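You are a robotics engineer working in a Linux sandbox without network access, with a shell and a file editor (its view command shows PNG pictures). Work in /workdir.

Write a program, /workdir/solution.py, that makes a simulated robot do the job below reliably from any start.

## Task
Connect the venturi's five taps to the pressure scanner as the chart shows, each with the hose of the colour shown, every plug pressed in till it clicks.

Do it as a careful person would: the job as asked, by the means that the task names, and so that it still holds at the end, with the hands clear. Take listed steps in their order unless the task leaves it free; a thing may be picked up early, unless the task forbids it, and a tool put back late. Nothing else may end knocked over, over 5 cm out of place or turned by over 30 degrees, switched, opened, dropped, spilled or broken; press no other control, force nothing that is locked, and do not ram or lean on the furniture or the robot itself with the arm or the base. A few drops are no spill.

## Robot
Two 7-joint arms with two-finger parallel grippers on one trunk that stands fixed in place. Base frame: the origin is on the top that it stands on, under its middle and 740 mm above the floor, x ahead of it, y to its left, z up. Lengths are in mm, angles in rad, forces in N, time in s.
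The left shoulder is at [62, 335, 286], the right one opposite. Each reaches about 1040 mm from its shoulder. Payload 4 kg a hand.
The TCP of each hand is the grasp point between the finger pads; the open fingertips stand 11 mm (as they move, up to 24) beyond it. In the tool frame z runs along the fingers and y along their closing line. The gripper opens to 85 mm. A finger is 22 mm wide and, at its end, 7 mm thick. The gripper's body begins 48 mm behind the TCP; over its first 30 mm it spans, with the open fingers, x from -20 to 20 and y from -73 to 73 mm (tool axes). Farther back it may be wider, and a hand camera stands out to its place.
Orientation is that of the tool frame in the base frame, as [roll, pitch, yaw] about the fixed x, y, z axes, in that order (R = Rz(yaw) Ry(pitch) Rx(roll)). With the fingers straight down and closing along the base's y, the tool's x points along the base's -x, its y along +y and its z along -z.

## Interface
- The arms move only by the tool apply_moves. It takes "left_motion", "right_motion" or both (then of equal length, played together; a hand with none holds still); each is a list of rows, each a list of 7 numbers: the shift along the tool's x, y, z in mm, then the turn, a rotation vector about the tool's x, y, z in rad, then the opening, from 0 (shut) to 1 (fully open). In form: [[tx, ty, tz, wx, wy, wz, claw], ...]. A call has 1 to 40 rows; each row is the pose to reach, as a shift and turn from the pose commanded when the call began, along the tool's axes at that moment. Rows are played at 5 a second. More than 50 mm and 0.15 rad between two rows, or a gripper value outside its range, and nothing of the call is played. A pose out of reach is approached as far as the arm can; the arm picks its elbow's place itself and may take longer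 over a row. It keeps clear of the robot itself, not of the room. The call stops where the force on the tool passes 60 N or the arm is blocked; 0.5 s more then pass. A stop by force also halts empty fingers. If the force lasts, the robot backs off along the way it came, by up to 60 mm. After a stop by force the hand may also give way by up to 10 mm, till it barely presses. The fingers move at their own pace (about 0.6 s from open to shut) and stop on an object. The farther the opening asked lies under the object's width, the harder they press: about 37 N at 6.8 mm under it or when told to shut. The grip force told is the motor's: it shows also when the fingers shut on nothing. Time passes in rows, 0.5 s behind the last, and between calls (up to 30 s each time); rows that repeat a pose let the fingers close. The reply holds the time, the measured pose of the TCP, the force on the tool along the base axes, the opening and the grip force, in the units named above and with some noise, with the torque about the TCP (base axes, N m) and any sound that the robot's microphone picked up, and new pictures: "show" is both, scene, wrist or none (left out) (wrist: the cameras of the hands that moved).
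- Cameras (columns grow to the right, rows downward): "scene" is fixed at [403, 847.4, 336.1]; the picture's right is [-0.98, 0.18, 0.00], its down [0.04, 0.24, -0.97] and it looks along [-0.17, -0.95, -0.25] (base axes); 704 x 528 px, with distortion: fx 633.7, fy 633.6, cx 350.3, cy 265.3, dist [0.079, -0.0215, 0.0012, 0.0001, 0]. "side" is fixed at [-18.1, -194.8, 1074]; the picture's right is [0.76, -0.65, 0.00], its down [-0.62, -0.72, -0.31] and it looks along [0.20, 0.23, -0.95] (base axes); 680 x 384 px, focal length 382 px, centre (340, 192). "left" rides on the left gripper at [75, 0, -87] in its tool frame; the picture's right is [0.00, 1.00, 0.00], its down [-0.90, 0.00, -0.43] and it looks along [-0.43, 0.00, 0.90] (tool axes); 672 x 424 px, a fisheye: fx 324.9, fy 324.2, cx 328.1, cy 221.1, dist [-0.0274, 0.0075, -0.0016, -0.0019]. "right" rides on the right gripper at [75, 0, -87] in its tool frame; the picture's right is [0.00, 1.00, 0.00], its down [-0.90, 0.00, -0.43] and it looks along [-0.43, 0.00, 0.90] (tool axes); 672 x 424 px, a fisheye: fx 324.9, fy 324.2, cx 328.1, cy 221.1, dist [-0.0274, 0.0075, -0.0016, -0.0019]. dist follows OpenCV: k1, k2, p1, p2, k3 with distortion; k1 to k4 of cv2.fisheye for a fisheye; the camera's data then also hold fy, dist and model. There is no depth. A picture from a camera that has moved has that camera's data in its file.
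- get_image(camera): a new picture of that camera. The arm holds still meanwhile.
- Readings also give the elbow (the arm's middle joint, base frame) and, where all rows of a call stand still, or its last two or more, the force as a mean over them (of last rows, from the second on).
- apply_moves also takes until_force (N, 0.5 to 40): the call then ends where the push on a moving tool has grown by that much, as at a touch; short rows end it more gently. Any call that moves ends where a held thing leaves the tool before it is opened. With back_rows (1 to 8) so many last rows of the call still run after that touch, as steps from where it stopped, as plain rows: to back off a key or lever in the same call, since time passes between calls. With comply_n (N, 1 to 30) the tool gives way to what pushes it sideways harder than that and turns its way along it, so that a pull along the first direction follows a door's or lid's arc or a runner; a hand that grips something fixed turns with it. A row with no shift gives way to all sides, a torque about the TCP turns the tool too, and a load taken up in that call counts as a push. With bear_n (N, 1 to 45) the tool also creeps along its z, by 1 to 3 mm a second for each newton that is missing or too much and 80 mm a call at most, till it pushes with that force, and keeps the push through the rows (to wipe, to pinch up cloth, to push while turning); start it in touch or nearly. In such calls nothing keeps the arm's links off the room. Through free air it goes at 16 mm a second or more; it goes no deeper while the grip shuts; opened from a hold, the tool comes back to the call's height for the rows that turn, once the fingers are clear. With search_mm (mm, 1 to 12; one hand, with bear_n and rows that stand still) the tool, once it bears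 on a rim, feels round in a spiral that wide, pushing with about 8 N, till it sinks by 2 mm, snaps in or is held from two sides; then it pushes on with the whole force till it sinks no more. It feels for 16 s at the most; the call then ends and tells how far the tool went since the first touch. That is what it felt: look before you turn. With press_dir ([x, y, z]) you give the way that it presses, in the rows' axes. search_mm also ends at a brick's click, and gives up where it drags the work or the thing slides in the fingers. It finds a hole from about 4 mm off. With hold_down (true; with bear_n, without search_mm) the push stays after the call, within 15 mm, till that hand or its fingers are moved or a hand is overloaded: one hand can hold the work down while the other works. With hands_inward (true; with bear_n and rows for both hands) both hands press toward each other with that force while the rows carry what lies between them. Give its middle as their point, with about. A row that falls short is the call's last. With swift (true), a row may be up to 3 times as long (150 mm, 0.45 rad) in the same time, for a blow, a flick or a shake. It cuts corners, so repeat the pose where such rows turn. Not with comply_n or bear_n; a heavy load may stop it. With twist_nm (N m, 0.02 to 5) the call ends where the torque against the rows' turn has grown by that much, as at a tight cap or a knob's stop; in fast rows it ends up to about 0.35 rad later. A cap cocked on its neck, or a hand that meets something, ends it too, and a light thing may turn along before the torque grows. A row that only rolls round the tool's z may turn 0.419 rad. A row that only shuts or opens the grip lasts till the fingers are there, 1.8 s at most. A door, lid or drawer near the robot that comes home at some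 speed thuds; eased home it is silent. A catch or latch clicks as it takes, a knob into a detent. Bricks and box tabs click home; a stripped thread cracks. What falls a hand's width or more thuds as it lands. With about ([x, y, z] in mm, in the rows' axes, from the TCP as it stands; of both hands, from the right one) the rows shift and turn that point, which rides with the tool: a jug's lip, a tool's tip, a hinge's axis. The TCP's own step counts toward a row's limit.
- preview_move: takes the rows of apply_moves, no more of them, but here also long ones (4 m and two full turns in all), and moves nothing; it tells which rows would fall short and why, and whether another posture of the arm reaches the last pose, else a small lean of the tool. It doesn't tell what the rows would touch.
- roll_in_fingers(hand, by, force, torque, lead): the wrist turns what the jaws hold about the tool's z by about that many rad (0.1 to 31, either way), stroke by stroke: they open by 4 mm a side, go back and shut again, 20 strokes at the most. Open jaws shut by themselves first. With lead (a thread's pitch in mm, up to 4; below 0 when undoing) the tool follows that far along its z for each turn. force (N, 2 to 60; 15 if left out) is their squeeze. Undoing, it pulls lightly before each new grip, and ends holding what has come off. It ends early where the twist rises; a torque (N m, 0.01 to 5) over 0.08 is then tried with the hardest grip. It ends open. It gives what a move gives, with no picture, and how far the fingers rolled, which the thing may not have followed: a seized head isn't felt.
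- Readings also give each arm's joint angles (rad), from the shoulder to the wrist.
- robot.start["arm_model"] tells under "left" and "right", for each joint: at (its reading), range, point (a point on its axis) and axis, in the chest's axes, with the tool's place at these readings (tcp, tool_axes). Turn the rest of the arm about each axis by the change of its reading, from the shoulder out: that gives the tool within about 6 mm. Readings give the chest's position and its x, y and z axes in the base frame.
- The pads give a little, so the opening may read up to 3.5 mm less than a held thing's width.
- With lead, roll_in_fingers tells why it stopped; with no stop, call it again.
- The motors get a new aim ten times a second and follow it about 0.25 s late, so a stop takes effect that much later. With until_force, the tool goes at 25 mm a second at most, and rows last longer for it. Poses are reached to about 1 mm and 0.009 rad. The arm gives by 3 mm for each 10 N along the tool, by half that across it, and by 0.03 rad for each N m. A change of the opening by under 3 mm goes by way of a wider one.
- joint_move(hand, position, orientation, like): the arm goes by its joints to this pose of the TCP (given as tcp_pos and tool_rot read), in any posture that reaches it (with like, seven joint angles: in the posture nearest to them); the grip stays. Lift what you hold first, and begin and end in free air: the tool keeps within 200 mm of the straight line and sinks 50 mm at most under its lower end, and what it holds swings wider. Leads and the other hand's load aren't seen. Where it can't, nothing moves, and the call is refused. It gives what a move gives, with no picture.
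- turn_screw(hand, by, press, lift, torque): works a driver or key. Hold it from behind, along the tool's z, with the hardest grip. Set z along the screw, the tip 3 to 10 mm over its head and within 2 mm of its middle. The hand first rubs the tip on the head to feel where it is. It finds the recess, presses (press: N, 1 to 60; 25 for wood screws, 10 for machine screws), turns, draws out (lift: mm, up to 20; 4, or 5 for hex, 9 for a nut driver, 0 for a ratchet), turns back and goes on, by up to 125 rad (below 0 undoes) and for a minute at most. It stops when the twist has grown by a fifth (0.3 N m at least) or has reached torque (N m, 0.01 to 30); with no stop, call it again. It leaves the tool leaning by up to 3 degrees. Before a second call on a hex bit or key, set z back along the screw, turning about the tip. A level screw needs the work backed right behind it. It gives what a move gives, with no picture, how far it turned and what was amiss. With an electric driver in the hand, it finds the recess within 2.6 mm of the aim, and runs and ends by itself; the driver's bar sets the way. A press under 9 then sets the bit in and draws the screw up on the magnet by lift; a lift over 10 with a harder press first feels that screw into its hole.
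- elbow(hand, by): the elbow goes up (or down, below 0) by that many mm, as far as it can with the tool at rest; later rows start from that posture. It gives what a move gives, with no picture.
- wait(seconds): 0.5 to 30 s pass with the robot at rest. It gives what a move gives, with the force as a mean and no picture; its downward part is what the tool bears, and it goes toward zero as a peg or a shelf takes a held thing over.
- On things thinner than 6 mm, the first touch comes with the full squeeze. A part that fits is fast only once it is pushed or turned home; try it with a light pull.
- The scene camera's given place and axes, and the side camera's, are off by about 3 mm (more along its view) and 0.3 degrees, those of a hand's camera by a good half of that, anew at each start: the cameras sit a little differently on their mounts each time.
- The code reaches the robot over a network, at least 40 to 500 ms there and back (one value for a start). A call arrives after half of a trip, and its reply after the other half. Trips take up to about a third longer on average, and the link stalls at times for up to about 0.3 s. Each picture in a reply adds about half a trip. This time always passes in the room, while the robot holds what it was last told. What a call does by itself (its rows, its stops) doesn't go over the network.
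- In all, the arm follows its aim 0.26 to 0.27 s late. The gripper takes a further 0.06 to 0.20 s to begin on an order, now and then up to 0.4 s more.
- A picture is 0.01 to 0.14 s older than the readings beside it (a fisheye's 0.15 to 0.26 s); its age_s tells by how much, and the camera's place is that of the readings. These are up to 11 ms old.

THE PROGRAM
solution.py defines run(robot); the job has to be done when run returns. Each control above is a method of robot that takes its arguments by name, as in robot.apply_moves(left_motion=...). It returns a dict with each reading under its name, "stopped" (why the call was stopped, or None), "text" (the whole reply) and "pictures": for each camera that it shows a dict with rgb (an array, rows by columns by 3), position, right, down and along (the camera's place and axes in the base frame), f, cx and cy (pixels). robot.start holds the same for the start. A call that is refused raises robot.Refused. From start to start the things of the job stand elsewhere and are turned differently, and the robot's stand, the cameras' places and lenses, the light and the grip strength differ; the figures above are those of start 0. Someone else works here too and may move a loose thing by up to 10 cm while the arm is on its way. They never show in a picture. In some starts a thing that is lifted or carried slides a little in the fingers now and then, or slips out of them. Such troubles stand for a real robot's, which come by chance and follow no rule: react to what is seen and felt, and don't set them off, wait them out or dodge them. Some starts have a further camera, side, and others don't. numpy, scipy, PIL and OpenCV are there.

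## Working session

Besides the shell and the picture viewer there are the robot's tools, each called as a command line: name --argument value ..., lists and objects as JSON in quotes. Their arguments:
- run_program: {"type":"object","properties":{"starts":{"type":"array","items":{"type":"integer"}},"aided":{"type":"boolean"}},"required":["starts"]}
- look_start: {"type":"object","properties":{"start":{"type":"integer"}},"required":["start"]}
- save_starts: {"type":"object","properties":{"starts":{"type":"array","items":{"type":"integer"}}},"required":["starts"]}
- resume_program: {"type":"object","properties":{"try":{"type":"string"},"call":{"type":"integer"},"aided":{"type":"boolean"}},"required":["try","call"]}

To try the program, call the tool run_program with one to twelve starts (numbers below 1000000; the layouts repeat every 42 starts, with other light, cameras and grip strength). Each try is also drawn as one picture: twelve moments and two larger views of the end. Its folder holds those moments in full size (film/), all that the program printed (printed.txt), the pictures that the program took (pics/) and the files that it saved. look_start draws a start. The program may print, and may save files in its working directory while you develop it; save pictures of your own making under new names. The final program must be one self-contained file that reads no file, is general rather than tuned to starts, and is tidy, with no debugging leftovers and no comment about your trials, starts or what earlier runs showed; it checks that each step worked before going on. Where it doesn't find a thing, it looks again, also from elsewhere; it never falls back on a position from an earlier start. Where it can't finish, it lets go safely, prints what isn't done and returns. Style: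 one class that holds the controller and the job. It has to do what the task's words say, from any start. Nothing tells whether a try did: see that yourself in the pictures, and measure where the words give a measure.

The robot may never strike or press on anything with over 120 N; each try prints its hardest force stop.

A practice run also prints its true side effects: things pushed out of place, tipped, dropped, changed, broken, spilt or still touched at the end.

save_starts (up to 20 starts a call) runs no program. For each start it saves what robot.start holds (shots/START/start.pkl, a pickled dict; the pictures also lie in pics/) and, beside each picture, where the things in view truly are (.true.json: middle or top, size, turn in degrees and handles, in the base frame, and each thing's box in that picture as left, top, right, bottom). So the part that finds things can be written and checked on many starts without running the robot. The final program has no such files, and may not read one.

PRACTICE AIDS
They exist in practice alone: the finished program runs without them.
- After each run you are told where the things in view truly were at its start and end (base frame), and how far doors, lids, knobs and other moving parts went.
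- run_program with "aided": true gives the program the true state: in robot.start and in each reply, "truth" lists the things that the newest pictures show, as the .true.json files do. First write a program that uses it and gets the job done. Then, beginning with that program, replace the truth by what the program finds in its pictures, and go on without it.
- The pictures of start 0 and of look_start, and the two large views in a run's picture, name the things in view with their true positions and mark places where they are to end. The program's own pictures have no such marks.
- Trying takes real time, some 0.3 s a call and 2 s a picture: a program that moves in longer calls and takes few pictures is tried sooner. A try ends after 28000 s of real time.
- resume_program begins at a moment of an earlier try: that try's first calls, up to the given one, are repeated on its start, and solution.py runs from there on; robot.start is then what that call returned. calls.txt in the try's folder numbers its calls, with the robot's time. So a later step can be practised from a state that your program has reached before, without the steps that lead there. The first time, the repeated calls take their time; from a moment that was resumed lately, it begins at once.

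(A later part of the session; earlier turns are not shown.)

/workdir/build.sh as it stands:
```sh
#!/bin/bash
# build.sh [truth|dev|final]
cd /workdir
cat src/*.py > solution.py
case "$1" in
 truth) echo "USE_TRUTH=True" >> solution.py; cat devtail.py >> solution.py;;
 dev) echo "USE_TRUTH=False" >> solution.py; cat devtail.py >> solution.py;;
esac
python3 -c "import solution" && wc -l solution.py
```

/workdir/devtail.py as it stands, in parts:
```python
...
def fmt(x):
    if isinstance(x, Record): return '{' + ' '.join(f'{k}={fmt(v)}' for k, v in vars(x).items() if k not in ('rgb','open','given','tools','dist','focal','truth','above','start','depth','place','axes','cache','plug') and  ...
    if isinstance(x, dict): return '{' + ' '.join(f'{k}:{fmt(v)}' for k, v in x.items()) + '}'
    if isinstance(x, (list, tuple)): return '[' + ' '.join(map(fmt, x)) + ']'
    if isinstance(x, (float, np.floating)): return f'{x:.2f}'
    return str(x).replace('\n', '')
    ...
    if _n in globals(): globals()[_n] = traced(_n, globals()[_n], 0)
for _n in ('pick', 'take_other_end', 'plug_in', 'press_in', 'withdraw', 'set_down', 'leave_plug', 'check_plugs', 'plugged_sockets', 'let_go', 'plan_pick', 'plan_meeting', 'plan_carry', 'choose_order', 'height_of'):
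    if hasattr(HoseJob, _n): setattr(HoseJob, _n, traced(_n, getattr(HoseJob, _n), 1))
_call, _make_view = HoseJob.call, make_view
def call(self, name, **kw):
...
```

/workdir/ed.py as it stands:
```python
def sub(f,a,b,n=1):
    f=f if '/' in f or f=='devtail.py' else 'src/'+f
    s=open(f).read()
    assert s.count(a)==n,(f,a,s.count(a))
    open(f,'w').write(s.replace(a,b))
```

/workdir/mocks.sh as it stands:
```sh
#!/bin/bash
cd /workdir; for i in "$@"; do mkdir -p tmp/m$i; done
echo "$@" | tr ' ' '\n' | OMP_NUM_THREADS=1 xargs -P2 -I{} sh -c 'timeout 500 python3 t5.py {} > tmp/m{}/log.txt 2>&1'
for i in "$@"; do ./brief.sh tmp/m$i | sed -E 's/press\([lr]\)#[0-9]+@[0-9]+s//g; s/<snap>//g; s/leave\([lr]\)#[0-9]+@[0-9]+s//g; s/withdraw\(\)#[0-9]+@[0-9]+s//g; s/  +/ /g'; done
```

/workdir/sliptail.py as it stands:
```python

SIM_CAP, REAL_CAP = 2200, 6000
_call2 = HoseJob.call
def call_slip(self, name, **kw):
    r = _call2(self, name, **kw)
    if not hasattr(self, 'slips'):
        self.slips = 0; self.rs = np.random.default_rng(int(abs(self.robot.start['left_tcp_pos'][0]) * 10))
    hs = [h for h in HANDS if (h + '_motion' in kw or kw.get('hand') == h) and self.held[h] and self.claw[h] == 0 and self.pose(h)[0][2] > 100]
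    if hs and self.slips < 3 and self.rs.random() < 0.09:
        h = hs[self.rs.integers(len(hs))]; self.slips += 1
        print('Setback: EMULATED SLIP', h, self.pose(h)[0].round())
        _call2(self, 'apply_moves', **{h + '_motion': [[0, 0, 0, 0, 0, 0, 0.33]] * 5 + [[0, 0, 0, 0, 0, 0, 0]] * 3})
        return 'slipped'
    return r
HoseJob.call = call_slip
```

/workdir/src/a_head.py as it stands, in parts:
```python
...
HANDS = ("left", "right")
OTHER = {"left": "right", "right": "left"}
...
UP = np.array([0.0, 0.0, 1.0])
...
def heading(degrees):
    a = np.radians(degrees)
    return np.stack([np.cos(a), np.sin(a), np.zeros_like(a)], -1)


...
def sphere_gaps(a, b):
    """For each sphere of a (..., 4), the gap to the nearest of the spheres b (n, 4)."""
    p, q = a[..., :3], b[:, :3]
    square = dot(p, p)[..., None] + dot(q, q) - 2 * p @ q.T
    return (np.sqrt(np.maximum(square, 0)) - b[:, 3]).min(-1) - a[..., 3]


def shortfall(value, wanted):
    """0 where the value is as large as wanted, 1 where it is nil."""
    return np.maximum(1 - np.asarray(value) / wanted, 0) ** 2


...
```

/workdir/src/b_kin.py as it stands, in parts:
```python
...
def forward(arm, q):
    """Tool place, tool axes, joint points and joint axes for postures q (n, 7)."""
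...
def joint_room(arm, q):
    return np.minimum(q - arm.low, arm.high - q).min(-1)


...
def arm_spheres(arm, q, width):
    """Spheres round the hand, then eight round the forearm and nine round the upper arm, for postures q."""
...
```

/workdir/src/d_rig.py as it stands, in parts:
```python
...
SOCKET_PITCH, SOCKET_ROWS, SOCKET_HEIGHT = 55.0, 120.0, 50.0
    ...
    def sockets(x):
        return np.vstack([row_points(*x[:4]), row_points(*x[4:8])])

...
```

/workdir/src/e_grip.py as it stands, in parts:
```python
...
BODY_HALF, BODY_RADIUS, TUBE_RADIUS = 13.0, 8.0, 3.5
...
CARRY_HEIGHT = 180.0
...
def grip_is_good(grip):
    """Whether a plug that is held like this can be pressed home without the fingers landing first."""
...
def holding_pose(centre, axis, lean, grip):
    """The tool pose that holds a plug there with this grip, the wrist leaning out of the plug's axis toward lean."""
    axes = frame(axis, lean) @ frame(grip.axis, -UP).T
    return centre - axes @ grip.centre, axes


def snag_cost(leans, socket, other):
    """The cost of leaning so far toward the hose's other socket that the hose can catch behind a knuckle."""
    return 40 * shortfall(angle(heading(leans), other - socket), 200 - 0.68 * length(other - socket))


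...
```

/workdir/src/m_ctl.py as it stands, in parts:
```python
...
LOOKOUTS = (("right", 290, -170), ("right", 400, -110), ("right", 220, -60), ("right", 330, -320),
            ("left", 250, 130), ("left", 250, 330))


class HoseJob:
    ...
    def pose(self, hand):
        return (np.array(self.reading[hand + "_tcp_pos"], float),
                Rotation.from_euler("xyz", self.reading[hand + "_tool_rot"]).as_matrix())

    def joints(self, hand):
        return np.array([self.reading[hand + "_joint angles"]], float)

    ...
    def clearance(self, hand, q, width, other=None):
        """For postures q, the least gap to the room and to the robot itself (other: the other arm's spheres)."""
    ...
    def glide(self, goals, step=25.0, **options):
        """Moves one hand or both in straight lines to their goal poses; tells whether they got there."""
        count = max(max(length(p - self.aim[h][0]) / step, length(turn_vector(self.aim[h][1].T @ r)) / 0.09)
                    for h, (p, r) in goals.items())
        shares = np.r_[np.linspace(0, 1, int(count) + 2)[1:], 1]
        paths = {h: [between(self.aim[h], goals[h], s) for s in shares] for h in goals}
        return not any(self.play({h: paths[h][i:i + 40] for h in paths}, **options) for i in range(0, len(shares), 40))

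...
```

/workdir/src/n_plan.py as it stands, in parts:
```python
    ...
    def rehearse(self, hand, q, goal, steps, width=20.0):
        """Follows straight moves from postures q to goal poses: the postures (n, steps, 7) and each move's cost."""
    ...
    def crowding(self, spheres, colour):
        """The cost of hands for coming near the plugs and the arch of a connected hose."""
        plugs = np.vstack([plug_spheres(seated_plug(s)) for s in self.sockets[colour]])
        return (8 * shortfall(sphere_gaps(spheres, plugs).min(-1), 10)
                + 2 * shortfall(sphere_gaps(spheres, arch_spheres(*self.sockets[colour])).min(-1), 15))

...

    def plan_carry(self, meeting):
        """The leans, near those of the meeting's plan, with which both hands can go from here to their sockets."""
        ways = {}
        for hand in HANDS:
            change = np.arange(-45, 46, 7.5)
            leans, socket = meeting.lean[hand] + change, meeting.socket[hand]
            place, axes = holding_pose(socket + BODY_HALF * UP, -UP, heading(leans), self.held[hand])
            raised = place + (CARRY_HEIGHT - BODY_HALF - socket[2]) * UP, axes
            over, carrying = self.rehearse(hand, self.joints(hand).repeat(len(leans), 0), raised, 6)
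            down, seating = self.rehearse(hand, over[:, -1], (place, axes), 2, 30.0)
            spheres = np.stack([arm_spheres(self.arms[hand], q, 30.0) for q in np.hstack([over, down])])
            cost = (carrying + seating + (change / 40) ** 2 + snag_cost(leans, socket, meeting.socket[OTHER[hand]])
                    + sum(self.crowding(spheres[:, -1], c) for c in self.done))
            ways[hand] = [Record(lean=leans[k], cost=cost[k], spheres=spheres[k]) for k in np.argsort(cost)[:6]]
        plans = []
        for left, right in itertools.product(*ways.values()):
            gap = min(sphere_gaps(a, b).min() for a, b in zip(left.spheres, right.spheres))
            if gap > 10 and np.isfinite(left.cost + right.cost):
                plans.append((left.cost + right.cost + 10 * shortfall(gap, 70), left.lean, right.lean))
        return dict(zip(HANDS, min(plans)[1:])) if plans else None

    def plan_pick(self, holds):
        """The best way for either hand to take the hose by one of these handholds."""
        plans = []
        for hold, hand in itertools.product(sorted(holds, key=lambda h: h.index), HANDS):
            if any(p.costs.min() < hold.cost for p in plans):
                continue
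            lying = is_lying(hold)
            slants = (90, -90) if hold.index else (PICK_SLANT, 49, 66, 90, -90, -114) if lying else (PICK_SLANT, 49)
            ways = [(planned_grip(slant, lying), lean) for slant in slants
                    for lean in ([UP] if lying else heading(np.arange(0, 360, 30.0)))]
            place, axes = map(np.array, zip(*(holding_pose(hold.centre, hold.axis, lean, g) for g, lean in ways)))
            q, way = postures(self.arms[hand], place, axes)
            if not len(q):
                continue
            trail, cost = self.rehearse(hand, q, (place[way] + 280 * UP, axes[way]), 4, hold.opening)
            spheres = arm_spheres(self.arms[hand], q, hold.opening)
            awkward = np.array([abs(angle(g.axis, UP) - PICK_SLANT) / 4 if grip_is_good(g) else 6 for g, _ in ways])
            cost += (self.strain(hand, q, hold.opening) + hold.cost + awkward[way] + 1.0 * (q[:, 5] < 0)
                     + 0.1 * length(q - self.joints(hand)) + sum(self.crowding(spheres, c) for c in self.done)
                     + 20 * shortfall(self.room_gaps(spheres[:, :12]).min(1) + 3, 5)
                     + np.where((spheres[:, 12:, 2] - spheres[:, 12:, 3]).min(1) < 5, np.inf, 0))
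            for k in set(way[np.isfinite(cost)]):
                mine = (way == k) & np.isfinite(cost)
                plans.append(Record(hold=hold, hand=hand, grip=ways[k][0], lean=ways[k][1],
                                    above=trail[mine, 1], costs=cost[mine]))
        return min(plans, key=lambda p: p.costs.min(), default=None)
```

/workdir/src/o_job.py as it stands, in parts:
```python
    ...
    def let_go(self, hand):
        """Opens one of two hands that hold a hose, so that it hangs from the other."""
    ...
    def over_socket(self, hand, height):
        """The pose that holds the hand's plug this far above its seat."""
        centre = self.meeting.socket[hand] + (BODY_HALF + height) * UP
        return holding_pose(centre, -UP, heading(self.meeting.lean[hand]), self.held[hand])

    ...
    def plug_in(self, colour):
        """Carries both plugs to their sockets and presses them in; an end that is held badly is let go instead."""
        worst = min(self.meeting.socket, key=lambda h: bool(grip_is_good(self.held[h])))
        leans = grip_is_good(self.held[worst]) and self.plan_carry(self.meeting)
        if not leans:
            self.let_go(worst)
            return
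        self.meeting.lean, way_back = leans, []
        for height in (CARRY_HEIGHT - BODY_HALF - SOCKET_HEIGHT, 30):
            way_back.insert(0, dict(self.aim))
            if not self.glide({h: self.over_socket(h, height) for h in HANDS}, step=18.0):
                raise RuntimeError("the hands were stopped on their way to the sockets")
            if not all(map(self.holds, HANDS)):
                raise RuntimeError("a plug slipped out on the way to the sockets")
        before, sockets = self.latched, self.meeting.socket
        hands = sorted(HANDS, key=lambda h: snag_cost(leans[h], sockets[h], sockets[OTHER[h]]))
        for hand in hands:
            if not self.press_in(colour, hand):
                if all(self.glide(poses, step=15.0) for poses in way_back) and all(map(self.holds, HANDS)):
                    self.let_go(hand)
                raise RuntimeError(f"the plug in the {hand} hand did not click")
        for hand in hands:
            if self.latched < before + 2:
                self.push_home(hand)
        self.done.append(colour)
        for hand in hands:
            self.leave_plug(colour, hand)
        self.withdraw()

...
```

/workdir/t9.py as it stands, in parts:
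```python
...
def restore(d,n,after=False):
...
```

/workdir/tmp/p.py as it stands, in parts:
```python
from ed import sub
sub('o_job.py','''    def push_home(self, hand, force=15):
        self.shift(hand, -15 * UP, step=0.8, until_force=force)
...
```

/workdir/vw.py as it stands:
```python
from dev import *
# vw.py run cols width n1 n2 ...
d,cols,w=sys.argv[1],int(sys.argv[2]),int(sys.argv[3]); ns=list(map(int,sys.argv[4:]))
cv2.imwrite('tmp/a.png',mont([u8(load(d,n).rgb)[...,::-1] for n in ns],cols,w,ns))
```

```bash
cd /workdir && python3 - <<'E'
from ed import sub
s=open('src/n_plan.py').read()
a=s.index('    def plan_carry'); b=s.index('    def plan_pick')
new='''    def plan_carry(self, meeting, detour):
        """The leans, near the meeting's, with which both hands can go to their sockets after a shift by the detour."""
        ways = {}
        for hand in HANDS:
            change = np.arange(-45, 46, 7.5)
            leans, socket = meeting.lean[hand] + change, meeting.socket[hand]
            place, axes = holding_pose(socket + BODY_HALF * UP, -UP, heading(leans), self.held[hand])
            raised = place + (CARRY_HEIGHT - BODY_HALF - socket[2]) * UP, axes
            aside, shifting = self.rehearse(hand, self.joints(hand), (self.aim[hand][0] + detour, self.aim[hand][1]), 2)
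            over, carrying = self.rehearse(hand, aside[:, -1].repeat(len(leans), 0), raised, 6)
            down, seating = self.rehearse(hand, over[:, -1], (place, axes), 2, 30.0)
            spheres = np.stack([arm_spheres(self.arms[hand], q, 30.0) for q in np.hstack([over, down])])
            cost = (carrying + seating + (change / 40) ** 2 + snag_cost(leans, socket, meeting.socket[OTHER[hand]])
                    + sum(self.crowding(spheres[:, -1], c) for c in self.done) + (shifting + 1 if any(detour) else 0))
            ways[hand] = [Record(lean=leans[k], cost=cost[k], spheres=spheres[k]) for k in np.argsort(cost)[:6]]
        plans = []
        for left, right in itertools.product(*ways.values()):
            gap = min(sphere_gaps(a, b).min() for a, b in zip(left.spheres, right.spheres))
            if gap > 10 and np.isfinite(left.cost + right.cost):
                plans.append(Record(cost=left.cost + right.cost + 10 * shortfall(gap, 70), detour=detour,
                                    lean={"left": left.lean, "right": right.lean}))
        return min(plans, key=lambda p: p.cost, default=None)

'''
open('src/n_plan.py','w').write(s[:a]+new+s[b:])
E
./build.sh dev; cat > e18.py <<'E'
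from t9 import *
import glob,re,io,contextlib
D=((0,0,0),(80,0,0),(-70,0,0),(40,80,0),(0,-70,0))
for d in sorted(glob.glob('runs/018_start*')+glob.glob('runs/020_start*')):
    L=open(d+'/log.txt').read().split('\n'); d=d[5:]
    for i,l in enumerate(L):
        if l.startswith('>> plug_in'):
            prev=next(int(m[1]) for x in L[i::-1] if (m:=re.match(r'#(\d+)',x))); nxt=next(int(m[1]) for x in L[i:] if (m:=re.match(r'#(\d+)',x)))
            j,m=restore(d,prev); j2,_=restore(d,nxt); j.held=j2.held
            if not all(g and grip_is_good(g) for g in j.held.values()): continue
            with contextlib.redirect_stdout(io.StringIO()): P=[j.plan_carry(j.meeting,x) for x in D]
            c=np.array([p.cost if p else 99 for p in P])
            if c[0]>j.meeting.cost+2 or c[0]>8: print(d,prev,l[11:],round(j.meeting.cost,1),c)
E
time python3 e18.py
```

```text
1644 solution.py
018_start26 67 [red] 1.8 [99.   99.   12.58 99.    7.  ]
020_start45 589 [red] 16.0 [17.17 19.22 19.16 21.38 19.2 ]
020_start47 68 [red] 5.0 [ 9.45 13.    6.57 12.4  11.51]
020_start47 404 [blue] 5.1 [99.   99.   10.39 99.   99.  ]
020_start55 417 [blue] 6.1 [14.84 17.83 19.28 16.94 20.62]
real	0m44.663s
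user	0m44.045s
sys	0m0.410s
```

```bash
cd /workdir && cat > e18.py <<'E'
from t9 import *
for d,a,b in(('020_start55',417,420),('018_start26',67,69)):
  j,m=restore(d,a); j.held=restore(d,b)[0].held; self=j; meeting=j.meeting
  for hand in HANDS:
    change = np.arange(-45, 46, 15)
    leans, socket = meeting.lean[hand] + change, meeting.socket[hand]
    place, axes = holding_pose(socket + BODY_HALF * UP, -UP, heading(leans), self.held[hand])
    raised = place + (CARRY_HEIGHT - BODY_HALF - socket[2]) * UP, axes
    over, carrying = self.rehearse(hand, self.joints(hand).repeat(len(leans), 0), raised, 6)
    down, seating = self.rehearse(hand, over[:, -1], (place, axes), 2, 30.0)
    print(hand,self.joints(hand),meeting.start[hand],forward(self.arms[hand],meeting.start[hand])[0],self.pose(hand)[0])
    print(np.array([leans,carrying,seating,[joint_room(self.arms[hand],q).min() for q in np.hstack([over,down])],[self.clearance(hand,q,20.).min() for q in over],self.clearance(hand,down[:,-1],30.)]).round(2))
E
python3 e18.py
```

```text
left [[ 0.85  0.72 -1.32  1.11  0.71  1.77  1.42]] [[ 0.61  0.65 -1.46  1.36  0.65  1.67  1.38]] [[147.07 -90.34 349.44]] [ 135.4 -152.9  360.1]
[[150.   165.   180.   195.   210.   225.   240.  ]
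 [   inf    inf   2.7    1.59   0.18   0.28   0.39]
 [   inf    inf    inf    inf    inf   1.24   0.  ]
 [ -0.72  -0.23  -0.02   0.17   0.35   0.33   0.31]
 [ 26.31  66.74  43.05  13.61  29.42  79.99 103.84]
 [-15.13  26.78  27.56 -12.52  -0.98  11.08  24.72]]
right [[ 0.19  0.42  0.14  2.14 -0.7   1.29 -0.43]] [[ 0.17  0.34  0.23  1.94 -0.5   1.39 -0.55]] [[ 318.47 -197.11  231.91]] [ 251.6 -127.8  199.8]
[[240.   255.   270.   285.   300.   315.   330.  ]
 [  1.88   0.28   0.05   0.01   0.     0.     0.  ]
 [   inf   0.57   0.04   0.     0.     0.     0.  ]
 [  0.2    0.28   0.4    0.42   0.45   0.47   0.5 ]
 [147.2  147.76 142.45 135.43 123.16  83.51  53.09]
 [ 32.89  32.95  32.82  32.81  32.81  32.88  25.62]]
left [[ 0.7   0.73  0.02  1.54 -0.76  1.41 -0.76]] [[ 0.67  0.69  0.11  1.31 -0.59  1.54 -0.85]] [[347.07 -62.33 231.88]] [251.1 -96.6 193.1]
[[270.   285.   300.   315.   330.   345.   360.  ]
 [  0.83   0.65   0.45   0.34   0.21   0.12   0.12]
 [  0.     0.     0.     0.     1.32    inf    inf]
 [  0.25   0.27   0.3    0.32   0.35   0.37   0.4 ]
 [ 85.26  82.11  74.52  64.65  48.    28.4   21.77]
 [ 34.85  34.85  34.85  29.34  10.66  -2.19  -9.88]]
right [[-0.43 -0.03 -1.64  1.73 -0.03  1.41  1.72]] [[-0.63  0.26 -2.1   1.82  0.22  1.45  1.42]] [[147.07 -90.25 349.25]] [140.5 -41.  345.2]
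[[180.   195.   210.   225.   240.   255.   270.  ]
 [   inf    inf    inf   2.73    inf    inf    inf]
 [   inf    inf    inf    inf    inf    inf    inf]
 [  0.65   0.69   0.56   0.22  -0.26  -1.1   -2.59]
 [-54.56 -56.63 -51.21  15.63  56.85  75.21  89.52]
 [-63.41 -12.13 -59.77 -18.07  28.75  24.87  23.51]]
```

```bash
cd /workdir && python3 - <<'E'
from ed import sub
sub('n_plan.py','(shifting + 1 if any(detour) else 0))','(shifting + 1) * 1)')
sub('n_plan.py','''                    + sum(self.crowding(spheres[:, -1], c) for c in self.done) + (shifting + 1) * 1)
''','''                    + sum(self.crowding(spheres[:, -1], c) for c in self.done) + (shifting + 2 if any(detour) else 0))
''')
sub('n_plan.py','''        return min(plans, key=lambda p: p.cost, default=None)

    def plan_pick''','''        return plans

    def plan_pick''')
sub('n_plan.py','''    def plan_carry(self, meeting, detour):
        """The leans, near the meeting's, with which both hands can go to their sockets after a shift by the detour."""
''','''    def plan_carries(self, meeting, detour):
        """The leans, near the meeting's, with which both hands can go to their sockets after a shift by the detour."""
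''')
sub('m_ctl.py','''            ("left", 250, 130), ("left", 250, 330))
''','''            ("left", 250, 130), ("left", 250, 330))
DETOURS = ((0, 0, 0), (-70, 0, 0), (70, 0, 0), (0, -70, 0))
''')
sub('o_job.py','''        worst = min(self.meeting.socket, key=lambda h: bool(grip_is_good(self.held[h])))
        leans = grip_is_good(self.held[worst]) and self.plan_carry(self.meeting)
        if not leans:
            self.let_go(worst)
            return
        self.meeting.lean, way_back = leans, []
        for height in (CARRY_HEIGHT - BODY_HALF - SOCKET_HEIGHT, 30):
            way_back.insert(0, dict(self.aim))
            if not self.glide({h: self.over_socket(h, height) for h in HANDS}, step=18.0):
''','''        worst = min(self.meeting.socket, key=lambda h: bool(grip_is_good(self.held[h])))
        plans = grip_is_good(self.held[worst]) and [p for d in DETOURS for p in self.plan_carries(self.meeting, d)]
        if not plans:
            self.let_go(worst)
            return
        plan = min(plans, key=lambda p: p.cost)
        self.meeting.lean, way_back = plan.lean, []
        way = [{h: (place + plan.detour, axes) for h, (place, axes) in self.aim.items()}] if any(plan.detour) else []
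        way += [{h: self.over_socket(h, z) for h in HANDS} for z in (CARRY_HEIGHT - BODY_HALF - SOCKET_HEIGHT, 30)]
        for poses in way:
            way_back.insert(0, dict(self.aim))
            if not self.glide(poses, step=18.0):
''')
sub('o_job.py','snag_cost(leans[h], sockets[h]','snag_cost(plan.lean[h], sockets[h]')
sub('devtail.py',"'plan_carry', 'choose_order'","'choose_order'")
sub('devtail.py',"_call, _make_view =","""_pc = HoseJob.plan_carries
def plan_carries(self, m, d):
    r = _pc(self, m, d); print('  = plan_carry x ->', fmt(min(r, key=lambda p: p.cost, default=None))); return r
HoseJob.plan_carries = plan_carries
_call, _make_view =""")
E
./build.sh dev; ./mocks.sh 0 9; grep plan_carry tmp/m0/log.txt | cut -c1-120 | head -12; ./seg.sh 020_start46 109 165 200 | grep -E "lying|plan_pick|Setback"; python3 vw.py 020_start46 2 672 $(ls runs/020_start46 | grep -E '^v01(2[4-9]|3|4[0-6])' | sed -E 's/v0*([0-9]+).pkl/\1/' | sed -n '3p;5p')
```

```text
1652 solution.py
tmp/m0 
 pick(red)#29@39s take(l)#47@57s c=0.42 plug(r)#62@68s let(l)#62@68s take(r)#67@68s c=3.66 plug(r)#81@79s 
 pick(white)#105@87s take(l)#122@99s c=1.02 plug(w)#139@116s 
 pick(yellow)#163@126s take(r)#181@143s c=0.34 plug(y)#195@151s let(r)#195@151s take(l)#200@151s c=2.13 plug(y)#215@160s 
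 pick(green)#240@174s take(r)#256@185s c=0.21 plug(g)#269@190s let(r)#269@190s take(l)#274@190s c=0.94 plug(g)#290@203s 
 pick(blue)#314@214s take(l)#331@227s c=3.60 plug(b)#346@237s check()#364@237s plugged()#364@237s !!All five hoses are connected.
tmp/m9 
 pick(red)#29@38s take(l)#48@57s c=4.58 plug(r)#63@66s 
 pick(blue)#86@74s take(r)#101@83s c=0.50 plug(b)#115@91s 
 pick(white)#138@101s take(r)#152@107s c=1.37 plug(w)#169@124s 
 pick(yellow)#193@135s take(r)#210@148s c=3.11 plug(y)#227@164s 
 pick(green)#252@177s take(l)#267@187s c=0.76 plug(g)#281@198s let(l)#281@198s take(r)#285@198s c=2.14 plug(g)#301@210s check()#319@210s plugged()#319@210s !!All five hoses are connected.
  = plan_carry x -> None
  = plan_carry x -> {cost=12.12 detour=[-70 0 0] lean={left:45.00 right:232.50}}
  = plan_carry x -> {cost=5.79 detour=[70 0 0] lean={left:37.50 right:240.00}}
  = plan_carry x -> {cost=19.01 detour=[0 -70 0] lean={left:22.50 right:277.50}}
  = plan_carry x -> {cost=0.19 detour=[0 0 0] lean={left:232.50 right:345.00}}
  = plan_carry x -> {cost=4.27 detour=[-70 0 0] lean={left:232.50 right:345.00}}
  = plan_carry x -> {cost=4.19 detour=[70 0 0] lean={left:232.50 right:345.00}}
  = plan_carry x -> {cost=7.57 detour=[0 -70 0] lean={left:232.50 right:337.50}}
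  = plan_carry x -> {cost=0.59 detour=[0 0 0] lean={left:307.50 right:232.50}}
  = plan_carry x -> {cost=4.62 detour=[-70 0 0] lean={left:307.50 right:232.50}}
  = plan_carry x -> {cost=4.64 detour=[70 0 0] lean={left:307.50 right:232.50}}
  = plan_carry x -> {cost=5.09 detour=[0 -70 0] lean={left:307.50 right:232.50}}
Setback: EMULATED SLIP left [346. 77. 355.]
Setback: the hose slipped out of the left hand
 = lying_plugs [{centre=[344.02 73.51 8.12] axis=[ 0.86 -0.51 -0. ] score=0.83}] 
 = lying_plugs [{centre=[330.57 66.97 8.14] axis=[ 0.88 -0.48 -0.01] score=0.82}] 
 = lying_plugs [{centre=[353.68 59.53 8.08] axis=[ 0.85 -0.53 0. ] score=0.78} {centre=[194.15 174.16 7.94] axis=[-0.86 0.5 -0.01] score=0.57}] 
 = lying_plugs [{centre=[338.68 92.93 8.21] axis=[ 0.9 -0.44 -0.01] score=0.82}] 
 = lying_plugs [{centre=[348.85 36.96 8.1 ] axis=[ 0.87 -0.5 0.01] score=0.71} {centre=[192.8 173.77 7.9 ] axis=[-0.74 0.67 -0. ] score=0.56}] 
 = lying_plugs [{centre=[192.74 171.62 7.95] axis=[-0.64 0.77 -0.01] score=0.71} {centre=[347.92 12.69 8.07] axis=[ 0.88 -0.47 0.01] score=0.66}] 
Setback: the hose was not found where a hand can take it
 = lying_plugs [{centre=[343.43 72.6 8.04] axis=[ 0.91 -0.41 -0. ] score=0.46}] 
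 = lying_plugs [{centre=[330.73 66.88 8.14] axis=[ 0.88 -0.48 -0.01] score=0.83}] 
 = lying_plugs [{centre=[354. 60.93 8.11] axis=[ 0.86 -0.51 0. ] score=0.79} {centre=[195.18 174.84 7.95] axis=[-0.87 0.49 -0.01] score=0.56}] 
 = lying_plugs [{centre=[339.55 92.56 8.11] axis=[ 0.9 -0.44 -0.01] score=0.80}] 
 = lying_plugs [{centre=[349.54 36.73 8.12] axis=[ 0.86 -0.5 0.01] score=0.76} {centre=[193.96 172.9 7.9 ] axis=[-0.74 0.67 -0. ] score=0.54}] 
```

View /workdir/tmp/a.png

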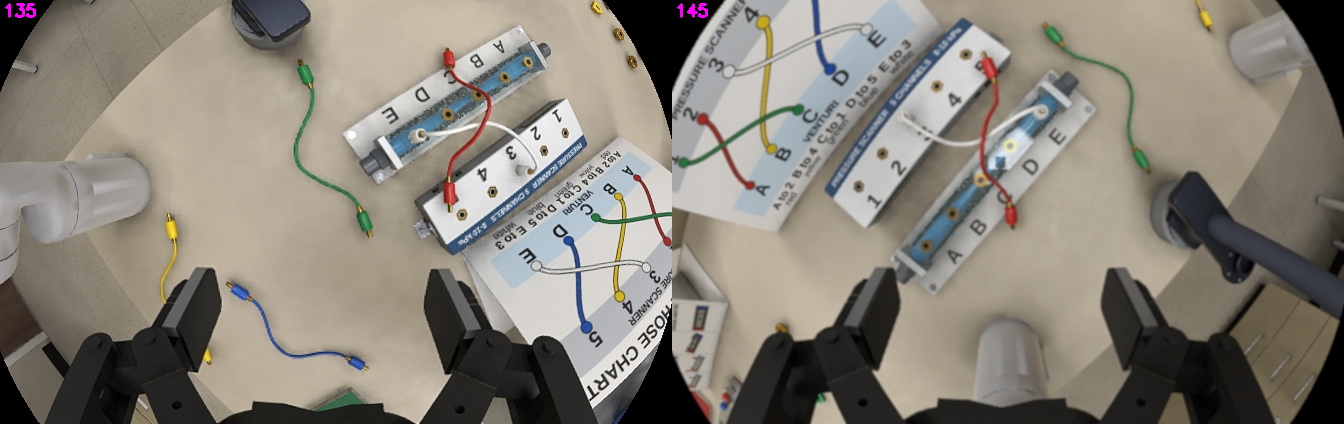

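```bash
cd /workdir && ./build.sh dev && awk 'length>120{print FILENAME": "FNR}' src/*.py; rm -rf old/src022; cp -r src old/src022
```

```text
1652 solution.py
```

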